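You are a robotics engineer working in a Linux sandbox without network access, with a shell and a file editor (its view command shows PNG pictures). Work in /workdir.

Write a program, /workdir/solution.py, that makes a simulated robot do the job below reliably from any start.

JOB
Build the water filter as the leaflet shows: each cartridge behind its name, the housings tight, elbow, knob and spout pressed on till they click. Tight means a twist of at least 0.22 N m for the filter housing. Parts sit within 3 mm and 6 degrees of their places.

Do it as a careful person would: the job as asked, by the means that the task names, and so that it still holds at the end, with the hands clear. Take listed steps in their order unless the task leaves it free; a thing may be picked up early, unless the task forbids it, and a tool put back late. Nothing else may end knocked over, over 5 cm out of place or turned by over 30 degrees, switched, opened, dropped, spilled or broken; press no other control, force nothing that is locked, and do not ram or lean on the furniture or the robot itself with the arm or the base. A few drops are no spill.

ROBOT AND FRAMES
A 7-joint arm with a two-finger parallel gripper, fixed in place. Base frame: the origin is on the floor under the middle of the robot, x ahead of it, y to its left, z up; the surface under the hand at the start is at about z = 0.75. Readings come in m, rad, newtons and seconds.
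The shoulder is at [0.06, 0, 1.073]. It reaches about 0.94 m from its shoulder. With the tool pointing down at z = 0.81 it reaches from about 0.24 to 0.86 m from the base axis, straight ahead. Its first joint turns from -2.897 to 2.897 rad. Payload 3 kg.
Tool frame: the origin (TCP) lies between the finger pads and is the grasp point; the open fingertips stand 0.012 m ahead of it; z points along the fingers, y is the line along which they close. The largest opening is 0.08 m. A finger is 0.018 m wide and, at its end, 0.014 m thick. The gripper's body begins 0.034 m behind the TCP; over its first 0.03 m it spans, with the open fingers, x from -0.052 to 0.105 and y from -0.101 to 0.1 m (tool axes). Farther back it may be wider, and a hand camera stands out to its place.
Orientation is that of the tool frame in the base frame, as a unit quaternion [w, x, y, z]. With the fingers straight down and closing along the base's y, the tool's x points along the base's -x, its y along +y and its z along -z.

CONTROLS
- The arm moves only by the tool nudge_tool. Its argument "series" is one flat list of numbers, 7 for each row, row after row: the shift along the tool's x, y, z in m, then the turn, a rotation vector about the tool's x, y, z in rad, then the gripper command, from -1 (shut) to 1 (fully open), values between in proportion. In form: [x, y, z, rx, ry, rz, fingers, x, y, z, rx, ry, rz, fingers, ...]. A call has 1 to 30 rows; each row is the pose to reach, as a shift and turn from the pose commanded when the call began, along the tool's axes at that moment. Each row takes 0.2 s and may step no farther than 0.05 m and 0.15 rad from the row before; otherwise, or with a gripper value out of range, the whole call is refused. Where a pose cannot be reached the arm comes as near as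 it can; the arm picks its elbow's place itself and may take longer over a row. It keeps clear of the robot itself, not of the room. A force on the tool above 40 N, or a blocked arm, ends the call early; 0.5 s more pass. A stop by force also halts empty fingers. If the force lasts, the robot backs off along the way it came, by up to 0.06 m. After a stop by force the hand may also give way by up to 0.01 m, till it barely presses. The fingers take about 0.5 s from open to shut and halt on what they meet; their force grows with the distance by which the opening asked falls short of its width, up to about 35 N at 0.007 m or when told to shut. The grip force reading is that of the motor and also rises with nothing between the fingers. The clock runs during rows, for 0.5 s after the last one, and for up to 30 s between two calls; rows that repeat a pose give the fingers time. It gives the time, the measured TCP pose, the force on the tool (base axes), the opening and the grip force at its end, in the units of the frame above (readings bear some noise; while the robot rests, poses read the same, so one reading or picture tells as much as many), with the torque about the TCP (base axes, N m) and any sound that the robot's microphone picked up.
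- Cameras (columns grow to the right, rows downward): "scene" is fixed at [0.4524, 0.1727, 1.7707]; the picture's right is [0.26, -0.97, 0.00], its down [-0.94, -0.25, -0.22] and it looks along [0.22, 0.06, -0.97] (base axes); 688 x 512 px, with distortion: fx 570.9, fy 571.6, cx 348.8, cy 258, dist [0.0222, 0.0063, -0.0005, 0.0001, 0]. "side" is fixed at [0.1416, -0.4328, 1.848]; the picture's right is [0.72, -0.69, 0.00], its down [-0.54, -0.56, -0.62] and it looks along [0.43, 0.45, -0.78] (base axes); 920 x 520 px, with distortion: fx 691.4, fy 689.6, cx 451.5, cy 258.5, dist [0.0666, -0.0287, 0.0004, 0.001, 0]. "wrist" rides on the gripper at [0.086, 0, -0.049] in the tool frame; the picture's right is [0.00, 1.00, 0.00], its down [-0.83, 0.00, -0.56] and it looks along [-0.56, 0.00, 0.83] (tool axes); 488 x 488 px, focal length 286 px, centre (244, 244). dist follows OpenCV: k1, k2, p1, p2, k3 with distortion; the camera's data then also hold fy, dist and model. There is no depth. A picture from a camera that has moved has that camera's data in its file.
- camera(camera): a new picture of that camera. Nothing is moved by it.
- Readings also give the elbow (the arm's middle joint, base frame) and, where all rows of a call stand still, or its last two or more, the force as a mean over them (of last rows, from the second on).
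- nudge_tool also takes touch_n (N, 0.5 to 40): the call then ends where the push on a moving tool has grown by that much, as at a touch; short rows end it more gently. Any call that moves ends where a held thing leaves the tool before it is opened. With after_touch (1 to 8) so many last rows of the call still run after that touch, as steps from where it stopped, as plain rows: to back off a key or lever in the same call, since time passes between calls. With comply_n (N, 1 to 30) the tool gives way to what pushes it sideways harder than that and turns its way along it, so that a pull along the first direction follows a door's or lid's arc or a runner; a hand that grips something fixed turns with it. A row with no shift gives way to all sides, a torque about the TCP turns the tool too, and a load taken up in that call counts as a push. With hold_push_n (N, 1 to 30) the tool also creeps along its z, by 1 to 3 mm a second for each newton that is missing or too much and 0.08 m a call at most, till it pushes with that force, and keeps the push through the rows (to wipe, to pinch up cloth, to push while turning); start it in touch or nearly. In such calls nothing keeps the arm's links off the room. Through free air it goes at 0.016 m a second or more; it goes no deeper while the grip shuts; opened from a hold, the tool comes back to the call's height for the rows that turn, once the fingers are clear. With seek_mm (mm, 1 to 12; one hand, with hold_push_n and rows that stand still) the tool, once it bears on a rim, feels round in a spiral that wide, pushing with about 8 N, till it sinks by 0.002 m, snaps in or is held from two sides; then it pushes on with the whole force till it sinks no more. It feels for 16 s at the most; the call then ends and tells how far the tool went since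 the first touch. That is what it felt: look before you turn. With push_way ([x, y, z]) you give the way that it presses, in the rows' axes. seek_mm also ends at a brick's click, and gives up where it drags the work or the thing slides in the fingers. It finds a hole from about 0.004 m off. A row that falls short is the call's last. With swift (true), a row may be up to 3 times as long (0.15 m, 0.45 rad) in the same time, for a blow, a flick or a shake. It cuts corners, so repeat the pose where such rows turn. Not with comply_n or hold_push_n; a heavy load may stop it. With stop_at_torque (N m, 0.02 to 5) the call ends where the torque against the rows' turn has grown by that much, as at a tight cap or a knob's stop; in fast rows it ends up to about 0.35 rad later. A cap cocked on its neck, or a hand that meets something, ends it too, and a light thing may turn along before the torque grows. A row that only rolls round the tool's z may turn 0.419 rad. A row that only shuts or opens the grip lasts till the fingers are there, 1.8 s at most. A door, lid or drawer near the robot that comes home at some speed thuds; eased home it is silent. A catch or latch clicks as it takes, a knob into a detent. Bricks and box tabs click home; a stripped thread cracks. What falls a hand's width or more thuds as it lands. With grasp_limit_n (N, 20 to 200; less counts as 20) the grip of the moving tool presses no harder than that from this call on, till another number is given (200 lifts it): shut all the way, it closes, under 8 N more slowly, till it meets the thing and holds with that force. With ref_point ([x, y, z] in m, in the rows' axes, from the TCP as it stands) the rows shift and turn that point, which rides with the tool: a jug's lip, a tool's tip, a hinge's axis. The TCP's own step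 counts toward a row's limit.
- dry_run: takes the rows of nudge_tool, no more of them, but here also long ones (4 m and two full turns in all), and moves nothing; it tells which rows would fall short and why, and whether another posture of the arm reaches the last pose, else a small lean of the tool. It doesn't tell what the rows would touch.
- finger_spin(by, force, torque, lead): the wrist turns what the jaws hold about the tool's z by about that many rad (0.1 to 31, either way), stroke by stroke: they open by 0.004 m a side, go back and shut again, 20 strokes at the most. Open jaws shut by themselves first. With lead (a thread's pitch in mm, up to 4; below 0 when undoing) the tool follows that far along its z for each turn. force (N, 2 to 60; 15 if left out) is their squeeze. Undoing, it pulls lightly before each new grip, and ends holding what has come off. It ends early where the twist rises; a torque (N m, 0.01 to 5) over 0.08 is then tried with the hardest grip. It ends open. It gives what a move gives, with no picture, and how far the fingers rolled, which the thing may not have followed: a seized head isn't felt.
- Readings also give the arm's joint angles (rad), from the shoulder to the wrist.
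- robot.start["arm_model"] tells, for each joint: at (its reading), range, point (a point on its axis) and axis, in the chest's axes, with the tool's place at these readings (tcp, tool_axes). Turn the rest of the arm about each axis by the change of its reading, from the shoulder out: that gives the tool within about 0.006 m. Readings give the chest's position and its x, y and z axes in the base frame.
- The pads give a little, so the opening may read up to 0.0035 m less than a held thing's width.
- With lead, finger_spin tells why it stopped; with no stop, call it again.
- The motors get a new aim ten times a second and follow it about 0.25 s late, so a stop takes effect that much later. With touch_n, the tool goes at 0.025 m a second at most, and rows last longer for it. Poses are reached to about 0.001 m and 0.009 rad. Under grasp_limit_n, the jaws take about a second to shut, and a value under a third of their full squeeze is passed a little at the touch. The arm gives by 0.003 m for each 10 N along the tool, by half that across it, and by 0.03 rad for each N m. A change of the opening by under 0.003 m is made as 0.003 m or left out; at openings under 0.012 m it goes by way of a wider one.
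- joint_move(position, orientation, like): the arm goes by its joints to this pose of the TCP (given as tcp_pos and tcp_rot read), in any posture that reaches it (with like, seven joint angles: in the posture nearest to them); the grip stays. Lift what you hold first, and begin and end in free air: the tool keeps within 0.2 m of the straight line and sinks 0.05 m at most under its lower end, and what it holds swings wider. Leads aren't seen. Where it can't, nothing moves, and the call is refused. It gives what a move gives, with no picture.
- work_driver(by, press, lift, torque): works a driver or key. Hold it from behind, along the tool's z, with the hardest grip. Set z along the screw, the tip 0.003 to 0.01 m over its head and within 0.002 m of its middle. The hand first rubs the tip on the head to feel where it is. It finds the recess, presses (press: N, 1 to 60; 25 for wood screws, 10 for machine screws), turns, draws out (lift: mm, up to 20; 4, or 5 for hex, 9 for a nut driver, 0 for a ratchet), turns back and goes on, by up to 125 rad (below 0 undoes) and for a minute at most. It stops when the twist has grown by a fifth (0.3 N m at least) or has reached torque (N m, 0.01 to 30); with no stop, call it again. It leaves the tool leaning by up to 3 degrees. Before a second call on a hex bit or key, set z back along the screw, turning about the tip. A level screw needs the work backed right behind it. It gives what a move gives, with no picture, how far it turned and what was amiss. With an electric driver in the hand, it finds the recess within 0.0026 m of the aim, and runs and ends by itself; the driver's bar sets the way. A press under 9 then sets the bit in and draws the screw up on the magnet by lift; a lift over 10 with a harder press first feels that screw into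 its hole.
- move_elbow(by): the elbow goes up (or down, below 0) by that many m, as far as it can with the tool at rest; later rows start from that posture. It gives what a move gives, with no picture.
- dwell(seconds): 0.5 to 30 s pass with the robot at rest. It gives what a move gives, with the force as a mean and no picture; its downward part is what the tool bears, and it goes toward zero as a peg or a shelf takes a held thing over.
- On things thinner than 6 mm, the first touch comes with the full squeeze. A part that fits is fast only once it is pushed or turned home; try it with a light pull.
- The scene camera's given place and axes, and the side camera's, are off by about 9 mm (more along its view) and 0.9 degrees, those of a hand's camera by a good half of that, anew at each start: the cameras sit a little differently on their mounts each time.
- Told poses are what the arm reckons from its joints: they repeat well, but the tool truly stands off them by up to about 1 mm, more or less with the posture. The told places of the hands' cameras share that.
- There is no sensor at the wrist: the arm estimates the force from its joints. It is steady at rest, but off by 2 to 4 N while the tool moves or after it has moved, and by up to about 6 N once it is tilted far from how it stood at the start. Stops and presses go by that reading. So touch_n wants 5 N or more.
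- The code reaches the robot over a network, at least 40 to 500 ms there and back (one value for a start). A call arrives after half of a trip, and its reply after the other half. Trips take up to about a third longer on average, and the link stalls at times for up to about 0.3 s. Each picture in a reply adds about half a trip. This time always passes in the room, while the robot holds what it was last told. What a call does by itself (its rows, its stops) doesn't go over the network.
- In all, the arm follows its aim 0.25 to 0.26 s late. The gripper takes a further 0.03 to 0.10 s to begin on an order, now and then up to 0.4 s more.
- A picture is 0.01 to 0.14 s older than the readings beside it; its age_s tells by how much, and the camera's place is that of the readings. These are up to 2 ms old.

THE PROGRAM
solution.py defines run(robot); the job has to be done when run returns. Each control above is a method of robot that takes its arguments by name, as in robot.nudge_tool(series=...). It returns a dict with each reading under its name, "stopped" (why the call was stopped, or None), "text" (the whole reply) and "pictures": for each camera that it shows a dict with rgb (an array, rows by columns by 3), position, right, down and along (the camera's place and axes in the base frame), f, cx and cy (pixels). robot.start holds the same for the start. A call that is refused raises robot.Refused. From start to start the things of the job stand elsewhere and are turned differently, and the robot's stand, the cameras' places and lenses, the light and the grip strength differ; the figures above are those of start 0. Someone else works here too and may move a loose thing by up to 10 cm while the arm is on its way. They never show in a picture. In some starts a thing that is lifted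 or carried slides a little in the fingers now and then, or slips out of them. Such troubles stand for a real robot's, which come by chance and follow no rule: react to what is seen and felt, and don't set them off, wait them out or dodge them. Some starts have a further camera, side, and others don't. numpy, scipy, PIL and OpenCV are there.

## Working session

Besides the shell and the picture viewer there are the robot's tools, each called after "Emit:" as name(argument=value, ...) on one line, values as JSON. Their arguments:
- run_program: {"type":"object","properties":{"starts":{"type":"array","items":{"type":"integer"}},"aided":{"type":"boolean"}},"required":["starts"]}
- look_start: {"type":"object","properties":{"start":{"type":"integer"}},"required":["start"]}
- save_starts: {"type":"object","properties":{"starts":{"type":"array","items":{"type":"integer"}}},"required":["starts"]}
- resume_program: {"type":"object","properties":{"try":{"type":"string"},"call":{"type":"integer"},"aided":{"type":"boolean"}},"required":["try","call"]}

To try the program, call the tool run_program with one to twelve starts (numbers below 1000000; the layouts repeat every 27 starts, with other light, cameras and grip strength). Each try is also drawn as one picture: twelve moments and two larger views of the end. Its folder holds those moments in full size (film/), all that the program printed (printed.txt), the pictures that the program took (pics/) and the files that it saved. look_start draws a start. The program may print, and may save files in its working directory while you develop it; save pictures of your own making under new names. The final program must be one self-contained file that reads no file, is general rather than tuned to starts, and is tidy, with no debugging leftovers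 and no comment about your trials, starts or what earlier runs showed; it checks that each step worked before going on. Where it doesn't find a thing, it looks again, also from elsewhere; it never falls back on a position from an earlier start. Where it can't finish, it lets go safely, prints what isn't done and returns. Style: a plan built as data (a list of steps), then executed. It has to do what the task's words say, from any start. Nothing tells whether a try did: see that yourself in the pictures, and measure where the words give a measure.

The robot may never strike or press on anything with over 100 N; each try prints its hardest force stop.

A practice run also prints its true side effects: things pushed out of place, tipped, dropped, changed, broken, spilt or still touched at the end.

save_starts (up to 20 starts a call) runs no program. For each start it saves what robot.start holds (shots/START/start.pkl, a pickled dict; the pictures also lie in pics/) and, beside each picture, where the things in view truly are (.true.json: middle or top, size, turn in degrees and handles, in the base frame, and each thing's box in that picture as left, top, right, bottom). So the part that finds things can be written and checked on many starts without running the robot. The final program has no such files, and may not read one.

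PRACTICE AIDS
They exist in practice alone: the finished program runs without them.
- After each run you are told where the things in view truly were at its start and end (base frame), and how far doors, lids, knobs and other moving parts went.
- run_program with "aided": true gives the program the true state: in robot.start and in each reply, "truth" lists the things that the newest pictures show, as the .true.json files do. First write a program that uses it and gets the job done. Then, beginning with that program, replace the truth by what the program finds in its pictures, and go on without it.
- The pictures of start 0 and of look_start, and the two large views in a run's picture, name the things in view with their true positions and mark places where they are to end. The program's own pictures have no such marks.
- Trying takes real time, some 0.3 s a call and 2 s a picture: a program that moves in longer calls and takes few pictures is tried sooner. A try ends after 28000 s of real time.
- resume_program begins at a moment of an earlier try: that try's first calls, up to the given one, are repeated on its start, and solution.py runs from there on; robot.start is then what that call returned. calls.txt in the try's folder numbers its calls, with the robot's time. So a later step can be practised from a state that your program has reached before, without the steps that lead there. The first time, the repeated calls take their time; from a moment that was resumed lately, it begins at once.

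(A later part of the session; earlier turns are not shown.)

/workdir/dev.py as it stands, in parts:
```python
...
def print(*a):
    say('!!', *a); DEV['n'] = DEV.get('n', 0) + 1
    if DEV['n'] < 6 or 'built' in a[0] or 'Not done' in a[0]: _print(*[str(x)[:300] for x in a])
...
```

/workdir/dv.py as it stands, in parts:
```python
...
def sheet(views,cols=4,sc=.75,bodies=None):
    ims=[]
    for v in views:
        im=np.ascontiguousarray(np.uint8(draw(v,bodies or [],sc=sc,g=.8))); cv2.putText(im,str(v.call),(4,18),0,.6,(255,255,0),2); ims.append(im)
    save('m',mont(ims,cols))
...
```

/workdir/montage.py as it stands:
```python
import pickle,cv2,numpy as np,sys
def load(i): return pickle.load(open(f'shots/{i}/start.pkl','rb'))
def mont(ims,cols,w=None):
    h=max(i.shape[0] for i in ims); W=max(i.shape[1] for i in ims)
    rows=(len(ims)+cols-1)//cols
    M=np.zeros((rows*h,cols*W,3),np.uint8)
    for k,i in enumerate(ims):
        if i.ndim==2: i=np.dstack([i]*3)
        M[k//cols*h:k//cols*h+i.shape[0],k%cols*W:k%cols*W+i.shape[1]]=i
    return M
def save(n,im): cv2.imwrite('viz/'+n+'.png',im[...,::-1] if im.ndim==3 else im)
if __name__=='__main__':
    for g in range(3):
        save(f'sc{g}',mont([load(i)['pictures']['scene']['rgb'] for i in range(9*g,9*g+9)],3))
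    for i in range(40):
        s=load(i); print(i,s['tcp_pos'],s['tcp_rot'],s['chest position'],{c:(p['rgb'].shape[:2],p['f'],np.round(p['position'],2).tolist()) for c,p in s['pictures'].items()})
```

```bash
cd /workdir && cat > sheet.py <<'E'
import sys,glob,cv2,os,re,numpy as np
from montage import mont
d,lo,hi=sys.argv[1],int(sys.argv[2]),int(sys.argv[3]); n=int(sys.argv[4]) if len(sys.argv)>4 else 30
fs=sorted((int(os.path.basename(f).split('_')[0]),f) for f in glob.glob(f'runs/{d}/pics/*_wrist.png'))
fs=[x for x in fs if lo<=x[0]<=hi][:n]
ims=[]
for k,f in fs:
    im=cv2.resize(cv2.imread(f),(325,325),interpolation=cv2.INTER_AREA); cv2.putText(im,str(k),(4,18),0,0.6,(0,255,255),2); ims.append(im)
cv2.imwrite('viz/sheet.png',mont(ims,6)); print([k for k,_ in fs])
E
python sheet.py 044_start149 470 700 30; sed -n '520,640p' runs/044_start149/calls.txt | cut -c1-110 | grep -v "nudge_tool$" | head -70
```

```text
[471, 474, 477, 481, 487, 492, 494, 498, 500, 511, 515, 520, 525, 527, 533, 536, 547, 550, 552, 556, 561, 563, 569, 571, 575, 578, 586, 591, 596, 598]
523 1320.7 s camera
526 1322.6 s camera
532 1331.3 s move_elbow
534 1336.0 s camera
539 1353.0 s camera
544 1358.3 s camera
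546 1360.1 s camera
549 1373.8 s camera
551 1374.9 s camera
557 1382.8 s move_elbow
559 1387.2 s camera
561 1396.8 s move_elbow
564 1402.5 s camera
568 1407.3 s camera
570 1409.0 s camera
571 1411.0 s move_elbow
574 1419.8 s camera
576 1421.3 s camera
```

View /workdir/viz/sheet.png

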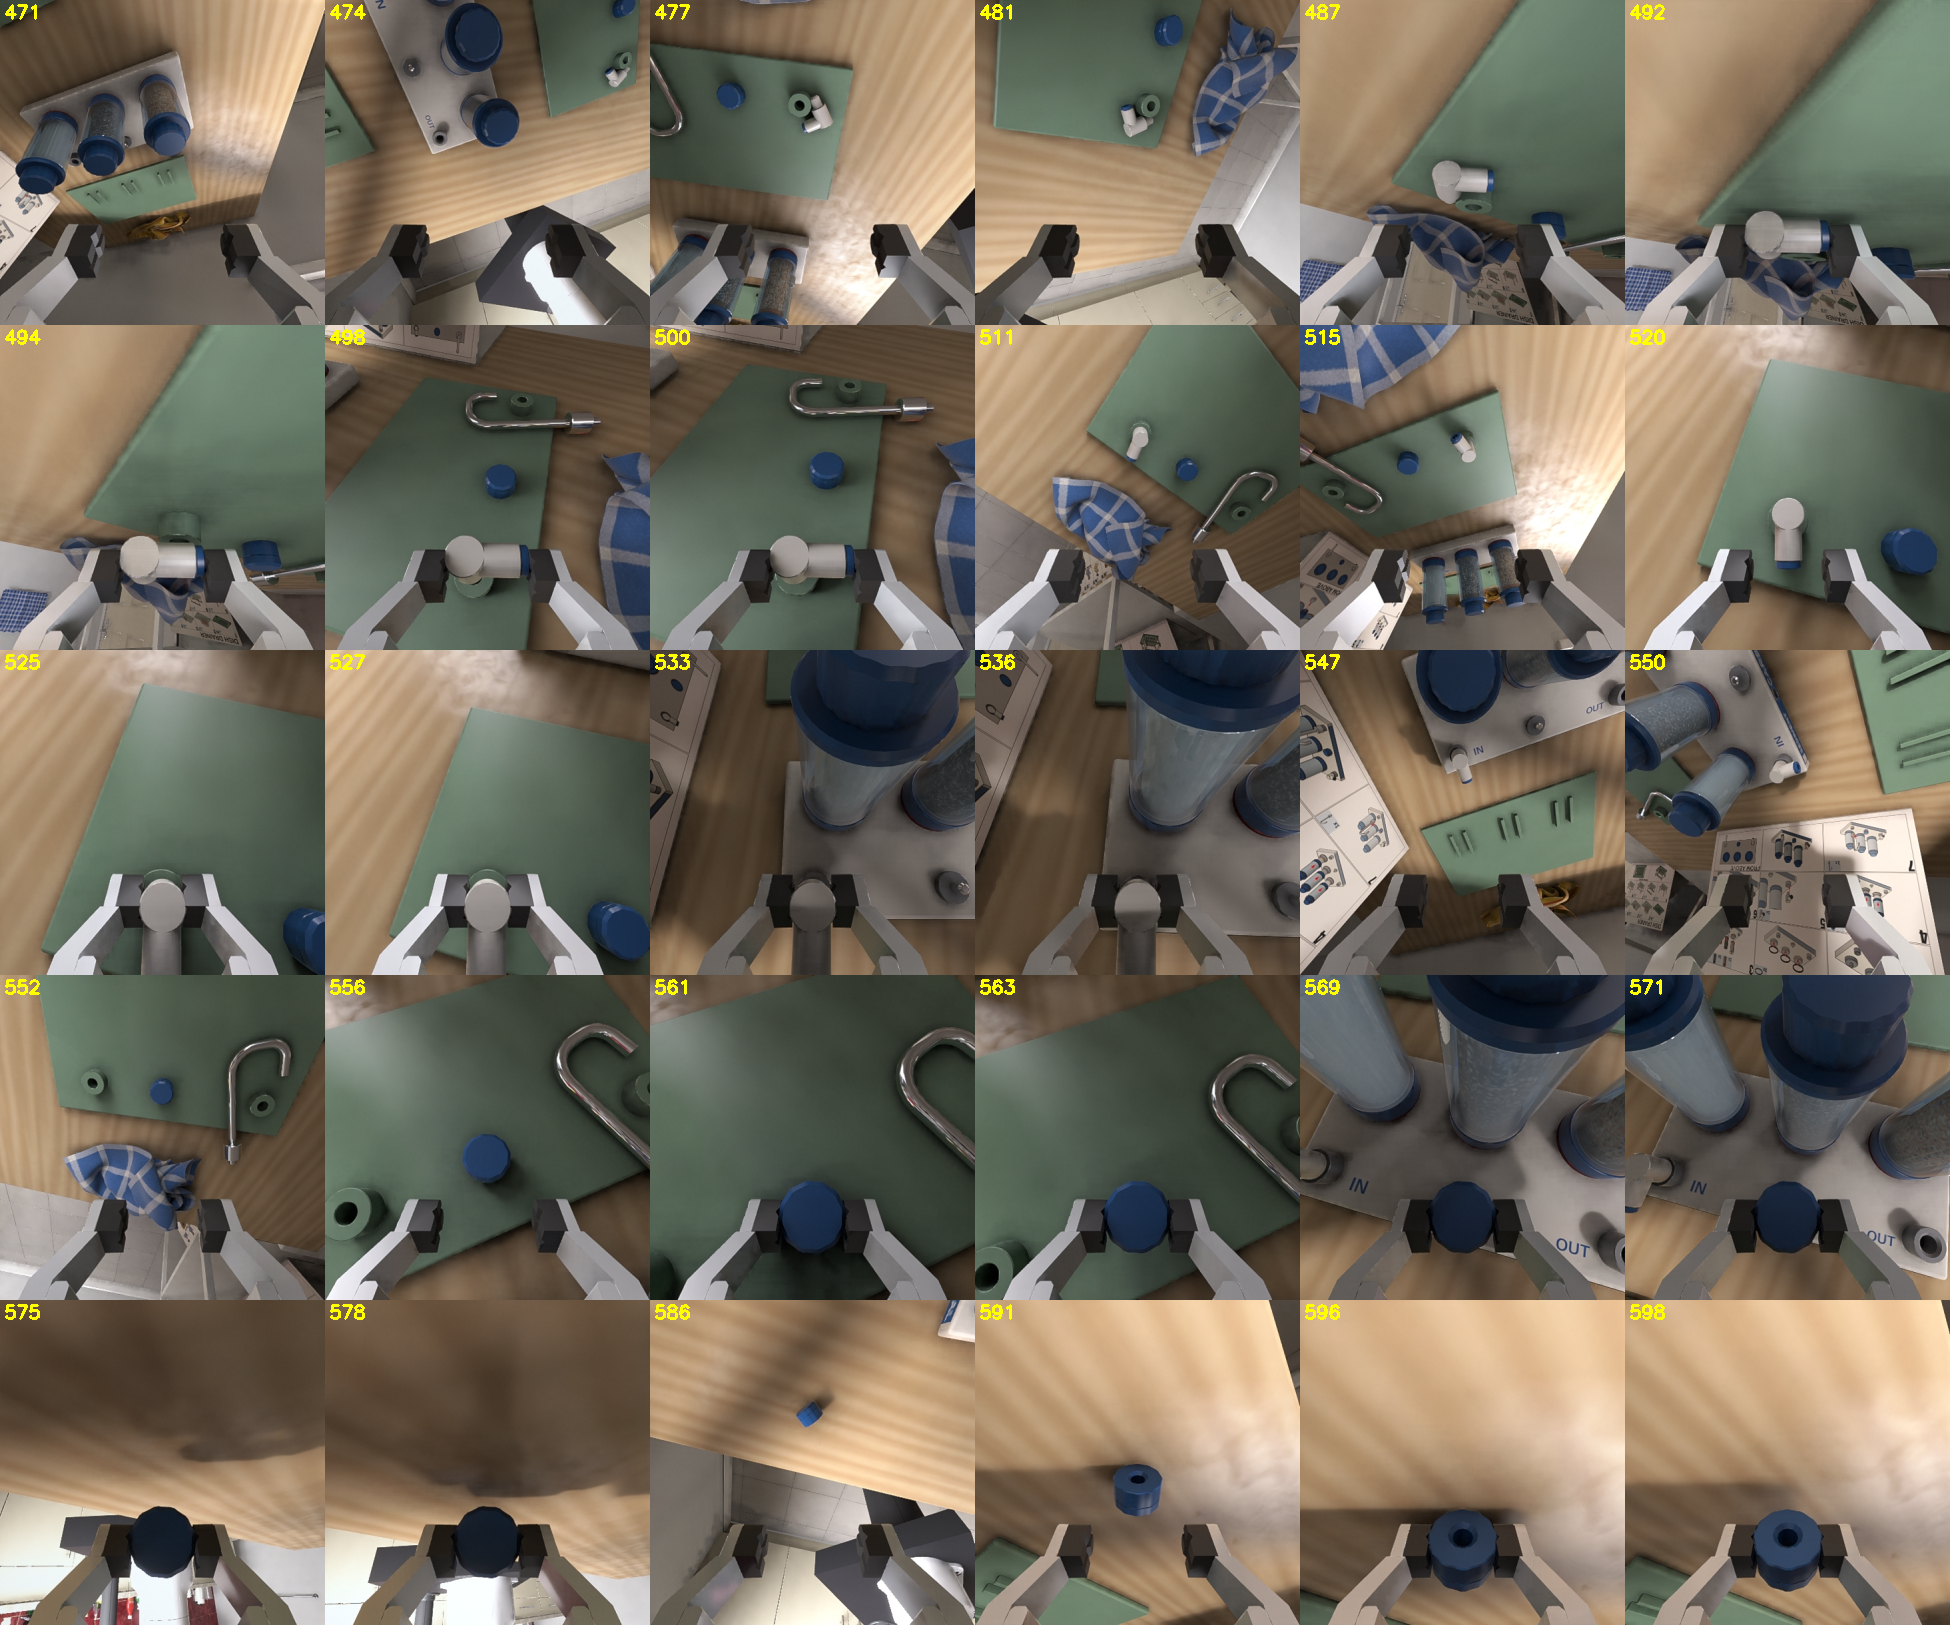

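```bash
cd /workdir && python sheet.py 044_start149 598 1000 30; cat src/d_view.py; sed -n 1,60p rp.py
```

```text
[598, 602, 604, 612, 617, 621, 623, 627, 629, 711, 714, 716, 799, 802, 804, 887, 891, 893, 900, 903, 906, 911, 915, 920, 922, 925, 928, 936, 938, 941]


# ---------------------------------------------------------------------------------------------
# Pictures, and what a shape should look like in them
# ---------------------------------------------------------------------------------------------

class Body(NamedTuple):
    """A shape at a pose."""
    shape: Shape
    pose: np.ndarray


def skins(bodies):
    return np.vstack([np.empty((0, 3))] + [placed(pose, shape.skin) for shape, pose in bodies])


class Mount:
    """What is known of a camera's errors: its offset from the told pose, and the room's light."""

    def __init__(self):
        self.offset = np.eye(4)
        self.cast = np.zeros(2)

    def balance(self, views):
        """Takes the colour cast from the green boards."""
        hues = np.vstack([view.hues()[view.colours["green"] > 0.5] for view in views])
        if len(hues) > 500:
            self.cast = np.median(hues, 0) - [0, 0.19]
        for view in views:
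            del view.colours


def soft(value, threshold, width):
    return 0.5 + 0.5 * np.tanh((value - threshold) / width)


class View:
    """One picture with its camera, its colours and its edges."""

    def __init__(self, picture, mount, fingers=()):
        self.mount = mount
        self.told = pose_of(picture["position"], Rotation.from_matrix(
            np.c_[picture["right"], picture["down"], picture["along"]]).as_rotvec())
        self.focal = picture["f"]
        self.centre = np.array([picture["cx"], picture["cy"]]) - 0.5
        self.rgb = np.asarray(picture["rgb"], np.uint8)
        level = np.log(self.blurred(0.7) + 20)
        grey = level.mean(2, keepdims=True)
        self.tone = grey + 2 * (level - grey)
        self.fingers = fingers
        self.masked_for, self.mask = None, None

    def blurred(self, width):
        return cv2.GaussianBlur(np.float32(self.rgb), (0, 0), width)

    @property
    def open(self):
        """The part of the picture that the fingers and the border leave free."""
        if self.masked_for is not self.mount.offset:
            self.masked_for, self.mask = self.mount.offset, np.zeros(self.rgb.shape[:2], np.uint8)
            self.mask[3:-3, 3:-3] = 1
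            for finger in self.fingers:
                outline = cv2.convexHull(self.project(finger).astype(np.int32))
                cv2.fillConvexPoly(self.mask, outline, 0)
                cv2.polylines(self.mask, [outline], True, 0, 7)
        return self.mask

    def hues(self):
        """Red over blue, and green over both, as logarithms."""
        red, green, blue = cv2.split(np.log(self.blurred(1.0) + 5))
        return np.dstack([red - blue, green - (red + blue) / 2])

    def speckles(self):
        """How surely each pixel lies among speckles that stand out from the picture's grain."""
        level = np.log(self.blurred(0.7).mean(2) + 10)
        detail = cv2.GaussianBlur(abs(level - cv2.medianBlur(level, 5)), (0, 0), 1)
        detail = np.float32(cv2.medianBlur(np.uint8(np.minimum(1000 * detail, 255)), 7))
        return soft(detail, 11 + 1.3 * np.median(detail), 5)

    def nearby(self, values, weights, reach):
        """The weighted mean of values about each pixel."""
        weights = np.float32(weights * self.open + 1e-4)
        sums = cv2.resize(np.dstack([values * weights, weights]), None, fx=0.125, fy=0.125,
                          interpolation=cv2.INTER_AREA)
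        sums = (cv2.GaussianBlur(sums, (0, 0), reach / 8)
                + 0.02 * cv2.GaussianBlur(sums, (0, 0), reach / 2))
        return cv2.resize(sums[..., 0] / sums[..., 1], self.open.shape[::-1])

    @cached_property
    def colours(self):
        """For each named colour, how well each pixel agrees with it."""
        hues, smooth = self.hues(), self.blurred(1.0)
        warmth, greenness = cv2.split(hues - np.float32(self.mount.cast))
        glare = soft(smooth[..., 0], 243, 4)
        blue = soft(-warmth, 0.28, 0.12)
        green = soft(greenness, 0.12, 0.04) * soft(-warmth, -0.3, 0.1) * (1 - blue) * (1 - glare)
        wood = soft(warmth, 0.32, 0.03) * soft(-warmth, -0.6, 0.05) * soft(greenness, 0.02, 0.02)
        excess = warmth - 0.41 * wood / (wood + green + 1e-6)
        shade = np.maximum(self.nearby(excess, wood + green, 24), -0.04)
        warm = np.maximum(soft(warmth - shade, 0.21, 0.06), glare * soft(hues[..., 0], 0.06, 0.03))
        red = soft(warmth, 0.19, 0.06) * soft(-greenness, 0.08, 0.05)
        orange = soft(warmth, 0.7, 0.2) * (1 - red) * soft(-greenness, -0.22, 0.05)
        tan = warm * (1 - red) * (1 - green)
        wood = tan * (1 - soft(warmth - shade, 0.66, 0.1))
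        grit = tan * (0.6 + 0.4 * self.speckles())
        grey = (1 - blue) * (1 - warm) * (1 - green) * (1 - red)
        brightness = np.log(smooth.mean(2) + 5)
        pale = soft(brightness - self.nearby(brightness, green + wood, 16), 0.27, 0.15)
        backdrop = np.log(cv2.medianBlur(np.uint8(smooth), 41) + np.float32(5))
        contrast = abs(np.log(smooth + 5) - backdrop).max(2)
        striking = soft(contrast, 0.2, 0.08) * (1 - blue) * (1 - red)
        colours = {"blue": blue, "green": green, "red": red, "orange": orange, "grit": grit,
                   "wood": wood, "grey": grey, "white": grey * (0.4 + 0.6 * pale),
                   "black": grey * (1 - 0.9 * pale), "chrome": np.maximum(0.7 * grey, striking)}
        return {name: np.float16(colour) for name, colour in colours.items()}

    @cached_property
    def grain(self):
        """The edges as complex numbers: their strength, and twice their direction."""
        rise = cv2.Sobel(self.tone, -1, 1, 0) / 8 + 1j * cv2.Sobel(self.tone, -1, 0, 1) / 8
        grain = -(rise ** 2).sum(2) / ((abs(rise) ** 2).sum(2) + 0.06 ** 2)
        return ndimage.gaussian_filter(grain, 0.7).astype(np.complex64)

    @property
    def camera(self):
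        return self.told @ self.mount.offset

    @property
    def eye(self):
        return self.camera[:3, 3]

    def project(self, points):
        camera = self.camera
        local = (points - camera[:3, 3]) @ camera[:3, :3]
        return self.centre + self.focal * local[..., :2] / np.maximum(local[..., 2:], 1e-3)

    def onto_level(self, pixels, height):
        rays = np.c_[(pixels - self.centre) / self.focal, np.ones(len(pixels))]
        rays = rays @ self.camera[:3, :3].T
        return self.eye + rays * (height - self.eye[2]) / np.minimum(rays[:, 2:], -1e-3)

    def index(self, pixels):
        """Where pixels lie in a flattened picture; those outside it go to its closed border."""
        rows, columns = self.rgb.shape[:2]
        return (np.clip(pixels[..., 1] + 0.5, 0, rows - 1).astype(np.int32) * columns
                + np.clip(pixels[..., 0] + 0.5, 0, columns - 1).astype(np.int32))

    def cover(self, points):
        """Which pixels are taken up by surfaces, given as dense points."""
        covered = np.zeros(self.rgb.shape[:2], np.uint8)
        covered.ravel()[self.index(self.project(points))] = 1
        return cv2.morphologyEx(covered, cv2.MORPH_CLOSE, np.ones((5, 5), np.uint8))

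    def shows(self, points):
        return self.open.ravel()[self.index(self.project(points))] > 0

    def takes_in(self, body):
        """Whether some of the body shows from near enough to be of use."""
        points = placed(body.pose, some(body.shape.skin, 30))
        return (self.shows(points) & (length(points - self.eye) < 0.56)).any()

    def directions(self, points, tangents):
        """Pixels of points, and the picture's unit vectors along their tangents."""
        pixels = self.project(points)
        return pixels, unit(self.project(points + 1e-4 * tangents) - pixels)


def contour(body, eye):
    """Points and tangents of a body's rims and of its sides as seen from the eye."""
    shape = body.shape
    centres, axes, radii = shape.sides[:, :3], shape.sides[:, 3:6], shape.sides[:, 6:]
    toward = placed(np.linalg.inv(body.pose), eye[None]) - centres
    toward -= (toward * axes).sum(1, keepdims=True) * axes
    near = np.minimum(radii / (length(toward)[:, None] + 1e-9), 1)
    toward = unit(toward)
    aside = np.cross(axes, toward) * np.sqrt(1 - near ** 2)
    points = np.vstack([shape.rims[:, :3], centres + radii * (near * toward + aside),
                        centres + radii * (near * toward - aside)])
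    tangents = np.vstack([shape.rims[:, 3:], axes, axes])
    return placed(body.pose, points), tangents @ body.pose[:3, :3].T


def hidden(points, eye, bodies):
    """Which points lie behind or inside the bodies."""
    covered = np.zeros(len(points), bool)
    sight = eye - points
    for shape, pose in bodies:
        middle = placed(pose, shape.middle[None])
        near = length(np.cross(middle - points, unit(sight))) < shape.size
        near &= ~covered
        if not near.any():
            continue
        start, way = (points[near] - pose[:3, 3]) @ pose[:3, :3], sight[near] @ pose[:3, :3] + 1e-9
        ends, axes, spans, radii = (shape.solids[:, :3], shape.solids[:, 3:6],
                                    shape.solids[:, 6], shape.solids[:, 7] - 0.3 * MM)
        along, climb = start @ axes.T - (ends * axes).sum(1), way @ axes.T + 1e-12
        a = (way ** 2).sum(1)[:, None] - climb ** 2 + 1e-12
        b = (start * way).sum(1)[:, None] - way @ ends.T - along * climb
        c = ((start[:, None] - ends) ** 2).sum(2) - along ** 2 - radii ** 2
        root = np.sqrt(np.maximum(b * b - a * c, 0))
        low, high = (0.1 * MM - along) / climb, (spans - 0.1 * MM - along) / climb
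        enter = np.maximum((-b - root) / a, np.minimum(low, high))
        leave = np.minimum((-b + root) / a, np.maximum(low, high))
        hit = (np.minimum(leave, 1) > np.maximum(enter, 0)).any(1)
        if shape.slab is not None:
            corner = shape.slab - 0.035 * shape.slab[2]
            low, high = (corner * [-1, -1, 0] - start) / way, (corner - start) / way
            hit |= np.maximum(low, high).min(1) > np.maximum(np.minimum(low, high).max(1), 0)
        covered[near] = hit
    return covered


# ---------------------------------------------------------------------------------------------
# Fitting shapes to edges
# ---------------------------------------------------------------------------------------------

class Guess:
    """A body, and how far it may shift and turn along a pivot's axes."""

    def __init__(self, body, pivot, doubt):
        self.start, self.pivot, self.doubt = body, pivot, np.array(doubt, float)
        self.change = np.zeros(6)
        self.support = 0.0

    @property
    def pose(self):
        change = pose_of(self.change[:3], self.change[3:])
        return self.pivot @ change @ between(self.pivot, self.start.pose)

    @property
    def body(self):
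        return Body(self.start.shape, self.pose)


def edges_across(view, pixels, along, steps):
    """How surely there is an edge at each step across each contour point."""
    across = along[:, ::-1] * [-1, 1]
    line = pixels[:, None] + steps[:, None] * across[:, None]

    def tone(aside):
        return cv2.remap(view.tone, np.float32(line + aside[:, None]), None, cv2.INTER_LINEAR,
                         borderMode=cv2.BORDER_REPLICATE)

    rise = sum(tone(k * along + 0.6 * across) - tone(k * along - 0.6 * across)
               for k in (-1.2, 0, 1.2))
    strength = length(rise) / 3
    peak = np.zeros_like(strength)
    peak[:, 1:-1] = (strength[:, 1:-1] >= strength[:, :-2]) & (strength[:, 1:-1] > strength[:, 2:])
    return peak * strength ** 2 / (strength ** 2 + 0.08 ** 2)


def fit(views, guesses, others=(), blur=4.0, mount=None):
    """Moves the guesses, and the camera's mount if given, until their contours lie on edges."""
    doubts = [guess.doubt for guess in guesses] + [[6 * MM] * 3 + [0.7 * DEG] * 3] * bool(mount)
    stiffness = np.concatenate(doubts) ** -2.0
    for blur in [b for b in (8, 6, 4, 3, 2, 1.5, 1, 0.8, 0.8) if b <= blur]:
        steps = np.arange(-3 * blur - 1, 3 * blur + 1.01, 0.25)
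        moving = [guess.body for guess in guesses]
        slopes, edges, owners = [], [], []
        for view in views:
            for number, (guess, body) in enumerate(zip(guesses, moving)):
                if not view.takes_in(body):
                    continue
                points, tangents = contour(body, view.eye)
                keep = view.shows(points)
                keep[keep] = ~hidden(points[keep], view.eye, [*others, *moving])
                if not keep.any():
                    continue
                points, camera = points[keep], view.camera
                pixels, along = view.directions(points, tangents[keep])
                local, across = (points - view.eye) @ camera[:3, :3], along[:, ::-1] * [-1, 1]
                pull = np.c_[across, -(across * local[:, :2]).sum(1) / local[:, 2]]
                pull *= view.focal / local[:, 2:]
                own = pull @ camera[:3, :3].T @ guess.pivot[:3, :3]
                lever = (points - guess.pivot[:3, 3]) @ guess.pivot[:3, :3] - guess.change[:3]
                slope = np.zeros((len(points), len(stiffness)))
                slope[:, 6 * number:6 * number + 6] = np.c_[own, np.cross(lever, own)]
                if mount:
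                    slope[:, -6:] = -np.c_[pull, np.cross(local, pull)]
                slopes.append(slope)
                edges.append(edges_across(view, pixels, along, steps))
                owners.append(np.full(len(points), number))
        if not slopes:
            return
        slopes, edges, owners = map(np.concatenate, (slopes, edges, owners))
        state = np.concatenate([guess.change for guess in guesses] + (
            [mount.offset[:3, 3], turn_of(mount.offset)] if mount else []))
        step = np.zeros(len(state))
        for _ in range(10):
            weights = edges * np.exp(-0.5 * ((steps - (slopes @ step)[:, None]) / blur) ** 2)
            total = weights.sum(1)
            trust = total / (total + 0.15)
            weighted = slopes.T * trust / (2 * blur ** 2)
            certainty = weighted @ slopes + np.diag(stiffness)
            step = np.linalg.solve(certainty, weighted @ (weights @ steps / (total + 1e-9))
                                   - stiffness * state)
        state += step
        for number, guess in enumerate(guesses):
            guess.change, mine = state[6 * number:6 * number + 6], owners == number
            guess.support = float(np.minimum(total[mine], 1).mean()) if mine.any() else 0.0
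        if mount:
            mount.offset = pose_of(state[-6:-3], state[-3:])


def support(views, body, others=()):
    """How well a body's edges are borne out just where it is."""
    guess = Guess(body, body.pose, [1e-6] * 6)
    fit(views, [guess], others, blur=0.8)
    return guess.support


def colouring(views, body, others):
    """How well a body's colours are borne out where nothing hides it."""
    coat, names, scores = placed(body.pose, body.shape.coat), body.shape.coat_colour, [0.0]
    for view in views:
        before = coat + 2 * MM * unit(view.eye - coat)
        plain = view.shows(coat) & ~hidden(before, view.eye, [body, *others])
        pixels = view.index(view.project(coat[plain]))
        scores += [view.colours[name].flat[pixel] for name, pixel in zip(names[plain], pixels)]
    return np.mean(scores)
# offline replay of a clean run's survey from its pictures
from dv import *
import json
from PIL import Image
def pics(run):
    P=sorted([p[:-4] for p in glob.glob(f'runs/{run}/pics/*_wrist.png') if not p.split('/')[-1].startswith('000')],key=lambda p:int(p.split('/')[-1].split('_')[0]))
    return P
def load(p,w,mount):
    j=json.load(open(p+'.json')); j['rgb']=np.array(Image.open(p+'.png').convert('RGB'))
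    r,d,a=map(np.array,(j['right'],j['down'],j['along']))
    x=unit(-0.83*d-0.56*a); z=unit(-0.56*d+0.83*a); R=np.c_[x,r,z]
    tool=np.eye(4); tool[:3,:3]=Rotation.from_matrix(R).as_matrix(); tool[:3,3]=np.array(j['position'])-tool[:3,:3]@CAMERA
    v=View(j,mount,np.split(finger_points(tool[None],w)[0],2)); v.tool=tool; return v
class Fake:
    Refused=Exception
    def __init__(s,n): s.start=pickle.load(open(f'shots/{n}/start.pkl','rb'))
def bench_for(run,n):
    b=Bench(Fake(n),[Thing(s.name,s.kind) for s in PLAN]); P=pics(run); b.seen=[]
    b.go=lambda t:None
    def snap():
        v=load(P[len(b.seen)],.08,b.mount); b.seen.append(v); return v
    b.snap=snap; b.look_at=lambda *a,**k:snap()
    return b
def truth(n):
    T={}
    for f in glob.glob(f'shots/{n}/pics/*.true.json'):
        for t in json.load(open(f))['things']: T[t['name'],tuple(np.round(t.get('centre',[0]),2))]=t
    return list(T.values())
class Halt(Exception): pass
def surveyed(run):
    n=int(run.split('start')[1]); b=bench_for(run,n); f=f'/tmp/sv_{run}.pkl'
    if not os.path.exists(f):
        def loc(t): raise Halt
        b.locate=loc
        try: b.survey()
        except Halt: pass
        pickle.dump(([(t.pose,t.found) for t in (b.base,*b.boards,*b.loose)],b.mount.offset,b.mount.cast,b.fence),open(f,'wb'))
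        b=bench_for(run,n)
    S,b.mount.offset,b.mount.cast,b.fence=pickle.load(open(f,'rb'))
    for t,(p,fd) in zip((b.base,*b.boards,*b.loose),S): t.pose,t.found=p,fd
    cams=[int(l.split()[0]) for l in open(f'runs/{run}/calls.txt') if l.strip().endswith('camera')]
    P=dict(zip(cams,pics(run)))
    b.view=lambda c,w=.064: load(P[c],w,b.mount)
    return b
```

View /workdir/viz/sheet.png

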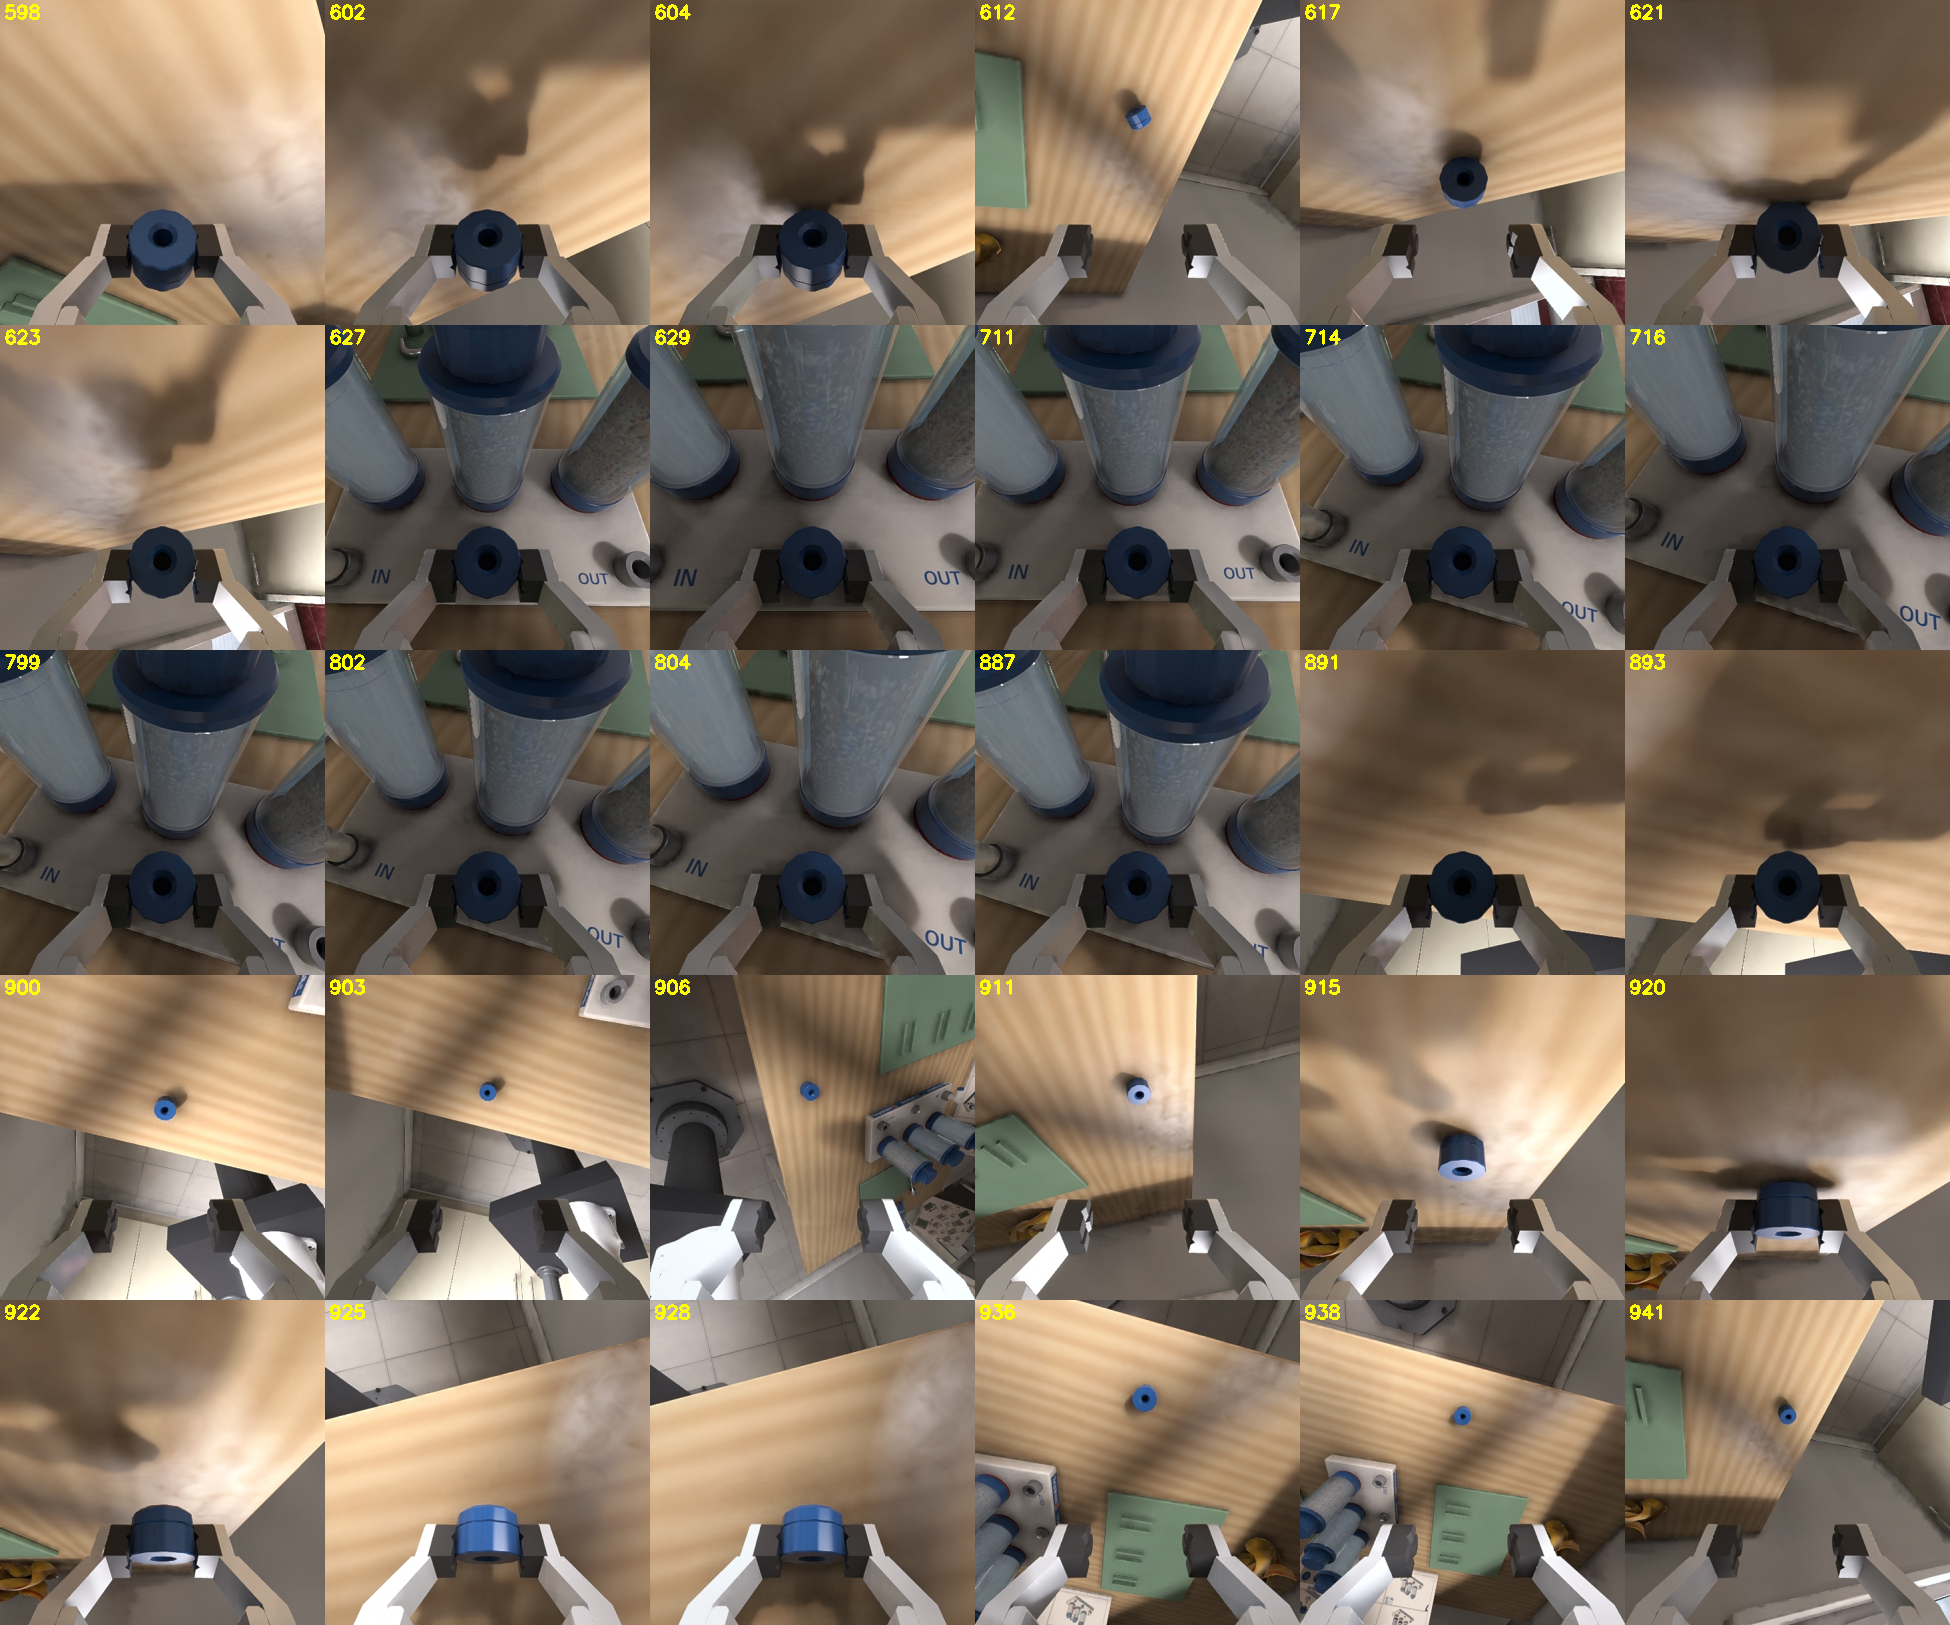

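```bash
cd /workdir && cat src/e_search.py; sed -n 1,200p src/b_parts.py; cat runs/044_start149/pics/569_wrist.json; ls -t t*.py | head -3
```

```text
# ---------------------------------------------------------------------------------------------
# Searching pictures for a thing
# ---------------------------------------------------------------------------------------------

def peaks(scores, places, apart, count):
    """Indices of the highest scores whose places lie apart."""
    chosen, left = [], np.argsort(-scores)
    while len(left) and len(chosen) < count:
        chosen.append(left[0])
        left = left[length(places[left] - places[left[0]]) > apart]
    return chosen


class Evidence:
    """What a view says for or against a thing, leaving out what known things explain."""

    def __init__(self, view, known, plate=np.empty((0, 3))):
        self.view = view
        self.free = np.float32(view.open * (1 - view.cover(known))).ravel()
        self.on_plate = view.cover(plate).ravel()
        self.grain = self.free * view.grain.ravel()
        self.maps = {}

    def colour(self, name):
        """Agreement with a colour, or with "ground", for each pixel."""
        if name not in self.maps:
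            ground = {"green": 1, "wood": 1, "grey": self.on_plate}
            parts = ground if name == "ground" else {name: 1}
            colour = sum(np.float32(self.view.colours[part]).ravel() * weight
                         for part, weight in parts.items())
            doubtful = self.on_plate * np.float32(name in ("grey", "white", "black", "chrome"))
            self.maps[name] = self.free * colour * (1 - 0.45 * doubtful)
        return self.maps[name]

    def pixels_of(self, name):
        rows, columns = np.nonzero(self.colour(name).reshape(self.view.open.shape) > 0.5)
        return np.c_[columns, rows]

    def tally(self, points, names, offsets=np.zeros((1, 3))):
        """For coloured points at each offset: their agreement, and how many of them show."""
        view, camera = self.view, self.view.camera
        local = (np.float32(offsets @ camera[:3, :3])[:, None]
                 + np.float32((points - camera[:3, 3]) @ camera[:3, :3]))
        where = view.index(np.float32(view.centre)
                           + view.focal * local[..., :2] / np.maximum(local[..., 2:], 1e-3))
        agreement = sum((self.colour(name)[where[:, names == name]].sum(1) for name in set(names)),
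                        np.zeros(len(offsets)))
        return agreement, self.free[where].sum(1), np.full(len(offsets), len(points))

    def close_tally(self, body):
        """Tallies of a body's colours, of the ground around it and of its edges."""
        view, eye, (shape, pose) = self.view, self.view.eye, body
        coat, names = placed(pose, some(shape.coat, 300)), some(shape.coat_colour, 300)
        facing = ~hidden(coat + 2 * MM * unit(eye - coat), eye, [body])
        points, tangents = contour(body, eye)
        visible = ~hidden(points, eye, [body])
        points, tangents = points[visible], tangents[visible]
        aside = (3 * MM + 0.03 * shape.size) * unit(np.cross(tangents, eye - points))
        around = np.vstack([points + aside, points - aside])
        around = around[~hidden(around + 0.2 * unit(around - eye), eye, [body])]
        pixels, along = view.directions(points, tangents)
        edge = view.index(pixels)
        agreement = (self.grain[edge] * (along @ [1, -1j]) ** 2).real.sum()
        return (self.tally(coat[facing], names[facing]),
                self.tally(around, np.full(len(around), shape.ground)),
                ([agreement], [self.free[edge].sum()], [len(edge)]))


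def share(tallies):
    """The agreement over several views; a thing that hardly shows in any gets little."""
    agreement, seen, tried = np.swapaxes(tallies, 0, 1)
    return agreement.sum(0) / np.maximum(seen.sum(0), 0.6 * tried.mean(0) + 1e-6)


def likeness(evidence, body):
    """How much the pictures look like the body, from about 0 to 1."""
    tallies = [each.close_tally(body) for each in evidence if each.view.takes_in(body)]
    if not tallies:
        return 0.0
    colour, ground, edges = (share(part)[0] for part in zip(*tallies))
    return 0.5 * colour * (0.2 + 0.8 * ground) + 0.5 * edges * (0.3 + 0.7 * colour)


def glance(evidence, inside, names, around, ground, places):
    """A quick score at each place: the colours of some points, and ground at others."""
    colour = share([each.tally(inside, names, places) for each in evidence])
    return colour * (0.1 + share([each.tally(around, np.full(len(around), ground), places)
                                  for each in evidence]))


def stances(evidence, kind, rest, grounds, overlap):
    """Promising poses of a thing in one of its rests.

    A ground is a height and a test of places. `overlap` tells how much a pose is inside things."""
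    shape, coat = kind.shape, placed(rest, kind.shape.coat)
    shiny = shape.coat_colour == "chrome"
    top = np.argmax(coat[:, 2] - 0.01 * length(coat - coat.mean(0)) - shiny)
    rest, anchor = shifted(rest, coat[top] * [-1, -1, 0]), coat[top] * Z
    places = [np.empty((0, 3))]
    for height, spans in grounds:
        seen = np.vstack([each.view.onto_level(each.pixels_of(shape.coat_colour[top]),
                                               height + anchor[2]) for each in evidence])
        cells = np.unique(np.round(seen[:, :2] / kind.spacing) @ [1, 1j]) * kind.spacing
        seen = np.c_[cells.real, cells.imag, np.full(len(cells), height)]
        places.append(seen[spans(seen)])
    places = np.vstack(places)
    around = some(Relief(placed(rest, shape.skin), -1).fringe(2 + (shape.size > 0.1)), 24)
    inside, names = placed(rest, some(shape.coat, 24)), some(shape.coat_colour, 24)
    peak, peak_names = anchor + 0.5 * kind.spacing * circle(Z, 3), shape.coat_colour[[top] * 3]
    yaws, weights = [0.0], 0.2 + share([each.tally(peak, peak_names, places) for each in evidence])
    if not kind.spins_freely(rest):
        yaws = spread(0, 2 * np.pi, min(2 * kind.spacing / shape.size, 20 * DEG))[1:]
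        halo = anchor + np.percentile(length(around[:, :2]), 25) * circle(Z, 12)
        scores = glance(evidence, peak, peak_names, halo, shape.ground, places)
        places, weights = places[np.argsort(-scores)[:800]], 1.0
    scores, poses = [], []
    for yaw in yaws:
        turn = turned(Z, yaw)
        score = weights * glance(evidence, placed(turn, inside), names, placed(turn, around),
                                 shape.ground, places)
        for best in peaks(score, places, 1.9 * kind.spacing, 3 + 20 // len(yaws)):
            pose = shifted(turn @ rest, places[best])
            if overlap(pose) < 0.45:
                scores.append(score[best])
                poses.append(pose)
    return distinct(kind, np.array(scores), poses, 0.12, 20)


def distinct(kind, scores, poses, apart, count):
    """The best poses that differ from each other by some share of the thing's size."""
    shape = kind.shape
    ends = shape.middle + shape.size * np.array([Z, -Z, Y * (not kind.round)])
    marks = [placed(pose, ends).ravel() for pose in poses]
    return [poses[k] for k in peaks(scores, np.array(marks), apart * shape.size, count)]


def candidates(evidence, kind, rests, grounds, overlap, count):
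    """The likeliest poses of a kind of thing."""
    poses = [pose for rest in rests for pose in stances(evidence, kind, rest, grounds, overlap)]
    scores = np.array([likeness(evidence, Body(kind.shape, pose)) for pose in poses])
    return distinct(kind, scores, poses, 0.3, count)


# ---------------------------------------------------------------------------------------------
# The parts: shapes (given in mm), ways to rest and ways to be gripped
# ---------------------------------------------------------------------------------------------

class Cone(NamedTuple):
    """A cylinder or cone. `edges` names what shows: rims a and b, and the sides s."""
    a: tuple
    b: tuple
    radius_a: float
    radius_b: float
    colour: str = ""
    edges: str = "abs"
    opaque: bool = True
    bulky: bool = True


class Grip(NamedTuple):
    tool: np.ndarray
    width: float
    opening: float
    cost: float


def upright(bottom, top, radius, colour="", edges="abs", at=(0, 0), top_radius=None, **flags):
    return Cone((*at, bottom), (*at, top), radius, top_radius or radius, colour, edges, **flags)


def mark(height, radius, at=(0, 0)):
    """The rim of a hole."""
    return upright(height - 0.1, height, radius, edges="b", at=at, opaque=False, bulky=False)


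def pipe(points, radius, colour, edges="s", **flags):
    return [Cone(a, b, radius, radius, colour, edges, **flags) for a, b in zip(points, points[1:])]


def rounded_edge(half_x, half_y, height, radius):
    x, y, z = half_x - radius, half_y - radius, height - radius
    return pipe([(-x, -y, z), (x, -y, z), (x, y, z), (-x, y, z), (-x, -y, z)], radius, "")


class Shape:
    """Cones, perhaps on a slab (half length, half width, height, colour), sampled in metres."""

    def __init__(self, cones, slab=None):
        self.slab = None if slab is None else np.array(slab[:3]) * MM
        rims, sides, coats, skin, solids = [], [], [], [], []
        for cone in cones:
            a, b = np.array(cone.a) * MM, np.array(cone.b) * MM
            radii = np.array([cone.radius_a, cone.radius_b]) * MM
            axis, span = unit(b - a), length(b - a)
            for name, centre, radius in zip("ab", (a, b), radii):
                if name in cone.edges:
                    out = circle(axis, int(14 + radius / (1.2 * MM)))
                    rims.append(np.c_[centre + radius * out, np.cross(axis, out)])
            if "s" in cone.edges:
                count = int(np.clip(span / (3 * MM), 1, 10 + span / (16 * MM)))
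                sides += [np.r_[a + share * (b - a), axis, np.interp(share, (0, 1), radii)]
                          for share in (np.arange(count) + 0.5) / count]
            if cone.colour:
                coats += [(cone.colour, point) for point in self.surface(a, b, radii, 6 * MM, 0.7)]
            if cone.bulky:
                skin.append(self.surface(a, b, radii, 1.3 * MM, 0.0))
            if cone.opaque:
                solids.append(np.r_[a, axis, span, radii.min()])
        if slab is not None:
            x, y, z = self.slab
            faces = box_points((-slab[0], slab[0]), (-slab[1], slab[1]), (0, slab[2]), 1.5)
            skin.append(faces[faces[:, 2] > 0])
            across = np.linspace(-0.93, 0.93, 9)
            coats += [(slab[3], point) for point in lattice(across * x, across * y, [z])]
        self.rims, self.sides = np.vstack(rims or [np.empty((0, 6))]), np.reshape(sides, (-1, 7))
        self.solids = np.reshape(solids, (-1, 8))
        self.skin = np.vstack(skin)
        self.coat = np.array([point for _, point in coats])
        self.coat_colour = np.array([colour for colour, _ in coats])
        self.ground = "wood" if slab is not None and slab[3] == "green" else "ground"
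        self.middle = (self.skin.min(0) + self.skin.max(0)) / 2
        self.size = length(self.skin - self.middle).max()

    @property
    def outline(self):
        return some(self.skin, 300)

    def joined(self, other, pose):
        """This shape with another one fixed to it."""
        whole = copy.copy(self)
        for name in ("rims", "sides", "solids", "skin", "coat"):
            rows = getattr(other, name).copy()
            rows[:, :3] = placed(pose, rows[:, :3])
            if rows.shape[1] > 3:
                rows[:, 3:6] = rows[:, 3:6] @ pose[:3, :3].T
            setattr(whole, name, np.vstack([getattr(self, name), rows]))
        whole.coat_colour = np.concatenate([self.coat_colour, other.coat_colour])
        whole.size = length(whole.skin - whole.middle).max()
        return whole

    @staticmethod
    def surface(a, b, radii, spacing, lid_from):
        """Points on a cone's wall and on its lids."""
        axis = unit(b - a)
        count = max(1, int(np.ceil(length(b - a) / spacing)))
        hoops = [(a + share * (b - a), np.interp(share, (0, 1), radii))
                 for share in ((np.arange(count) + 0.5) / count if lid_from else
                               np.linspace(0, 1, count + 1))]
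        for centre, radius in zip((a, b), radii):
            hoops += [(centre, r) for r in ([lid_from * radius] if lid_from else
                                            np.arange(0, radius, spacing))]
        return np.vstack([centre + radius * circle(axis, int(3 + 2 * np.pi * radius / spacing))
                          for centre, radius in hoops])


def grips_at(point, closing, width, leans, cost=0.0, clearance=10, backs=(0,)):
    """Grips on a point (mm) with the fingers closing along an axis and leaning about it."""
    facing = turned(Z, np.arctan2(-closing[0], closing[1]))
    return [Grip(pose_of(np.array(point) * MM) @ facing @ turned(Y, lean * DEG) @ DOWNWARD
                 @ pose_of(-back * MM * Z), width * MM, min(width + 2 * clearance, 80) * MM,
                 cost + 0.12 * back)
            for lean in leans for back in backs]


def both_ways(point, closing, *args, **options):
    """The same grips with the camera on either side."""
    return grips_at(point, closing, *args, **options) + grips_at(point, -closing, *args, **options)


@dataclass(eq=False)
class Kind:
    """A kind of thing.

    likely: the likeness from which it counts as seen; rests: its poses on level ground at height
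    zero, upright first; slants: its tilts (degrees) when it leans on something; spacing: the step
    of a search for it; play: how far its height and tilt stray from a rest; faults: how it may sit
    amiss on its seat; rise: how far it may stand above those poses or its seat; stemmed: it stands
    upright only in a holder; squat: it can be let go tilted.
    """
    shape: Shape
    likely: float
    rests: tuple = (np.eye(4),)
    slants: tuple = ()
    grips: tuple = ()
    round: bool = False
    spacing: float = 3.5 * MM
    play: tuple = (1 * MM, 0.4 * DEG)
    faults: tuple = ()
    rise: float = 3 * MM
    stemmed: bool = False
    squat: bool = False

    def spins_freely(self, pose):
        """Whether turning it about the vertical changes nothing."""
        return self.round and abs(pose[2, 2]) > 0.9

    @property
    def leaning_rests(self):
        tilts = [turned(Y, slant * DEG) for slant in self.slants]
        return [shifted(tilt, -placed(tilt, self.shape.skin)[:, 2].min() * Z) for tilt in tilts]


def lying(radius, side=1):
    return pose_of(radius * MM * Z, side * 90 * DEG * Y)


def while_lying(radius, places, cost, leans=(0,), rolls=(0,)):
    """Grips that serve to shift a lying part. Places: (point, closing axis, width)."""
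    return [grip._replace(tool=turned(Z, roll * DEG) @ between(lying(radius, side), grip.tool))
            for side in (1, -1) for (along, across), closing, width in places
            for clearance, extra in ((8, 0), (4, 2)) for roll in rolls
            for grip in both_ways((side * along, across, radius), closing, width, leans,
                                  cost + extra, clearance, (12 - 0.6 * radius, 12 - 0.3 * radius))]


BOSSES = [(-88, 28), (0, 28), (88, 28)]
INLET, VALVE, OUTLET = (-108, -46), (0, -46), (108, -46)
PLATE_TOP, BOSS_TOP, SOCKET_TOP = 28, 42, 44
LEANS = range(-60, 61, 10)
STEEP_LEANS = [*range(-65, -24, 5), *range(25, 66, 5)]
SIDE_LEANS = [*range(-135, -74, 15), *range(75, 136, 15)]
TWISTED = tuple(turned(Z, angle * DEG) for angle in (-10, 10))

BASE = Kind(
    Shape(rounded_edge(135, 70, PLATE_TOP, 3)
          + [cone for at in BOSSES for cone in (
              upright(PLATE_TOP, 39.7, 23.8, "grey", at=at),
              upright(39.7, BOSS_TOP, 23.8, "", "b", at, 21.9),
              upright(BOSS_TOP, 55, 6, "", "s", at, bulky=False),
              upright(55, 58, 6, "", "b", at, 3, bulky=False))]
          + [cone for at in (INLET, OUTLET) for cone in (
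              upright(PLATE_TOP, SOCKET_TOP, 11.7, "grey", at=at), mark(SOCKET_TOP, 8.2, at))]
          + [upright(PLATE_TOP, 33.3, 12, "grey", at=VALVE),
             upright(33.3, 45, 4, "", "s", VALVE)],
          slab=(135, 70, PLATE_TOP, "grey")),
    likely=0.45, spacing=8 * MM,
    grips=[grip for point, width, cost in (((0, 28, 42.5), 47.6, 0), ((*VALVE, 47.5), 8, 6),
                                           ((*OUTLET, 45), 23.4, 9), ((*INLET, 45), 23.4, 9))
           for closing in (X, Y)
           for grip in both_ways(point, closing, width, range(-40, 41, 20), cost, 7, (0, 3))])

{"position": [0.5961, -0.2622, 0.9309], "right": [-0.9091, 0.4167, -0.0058], "down": [0.4023, 0.8738, -0.2735], "along": [-0.1089, -0.251, -0.9619], "f": 286.5, "cx": 244.0, "cy": 244.0, "age_s": 0.028}t68.py
t67.py
t66.py
```

Emit:
save_starts(starts=[149,145])

```text
shots/149: start.pkl, pics/000_scene.true.json, pics/000_wrist.true.json, pics/000_side.true.json
shots/145: start.pkl, pics/000_scene.true.json, pics/000_wrist.true.json, pics/000_side.true.json
```

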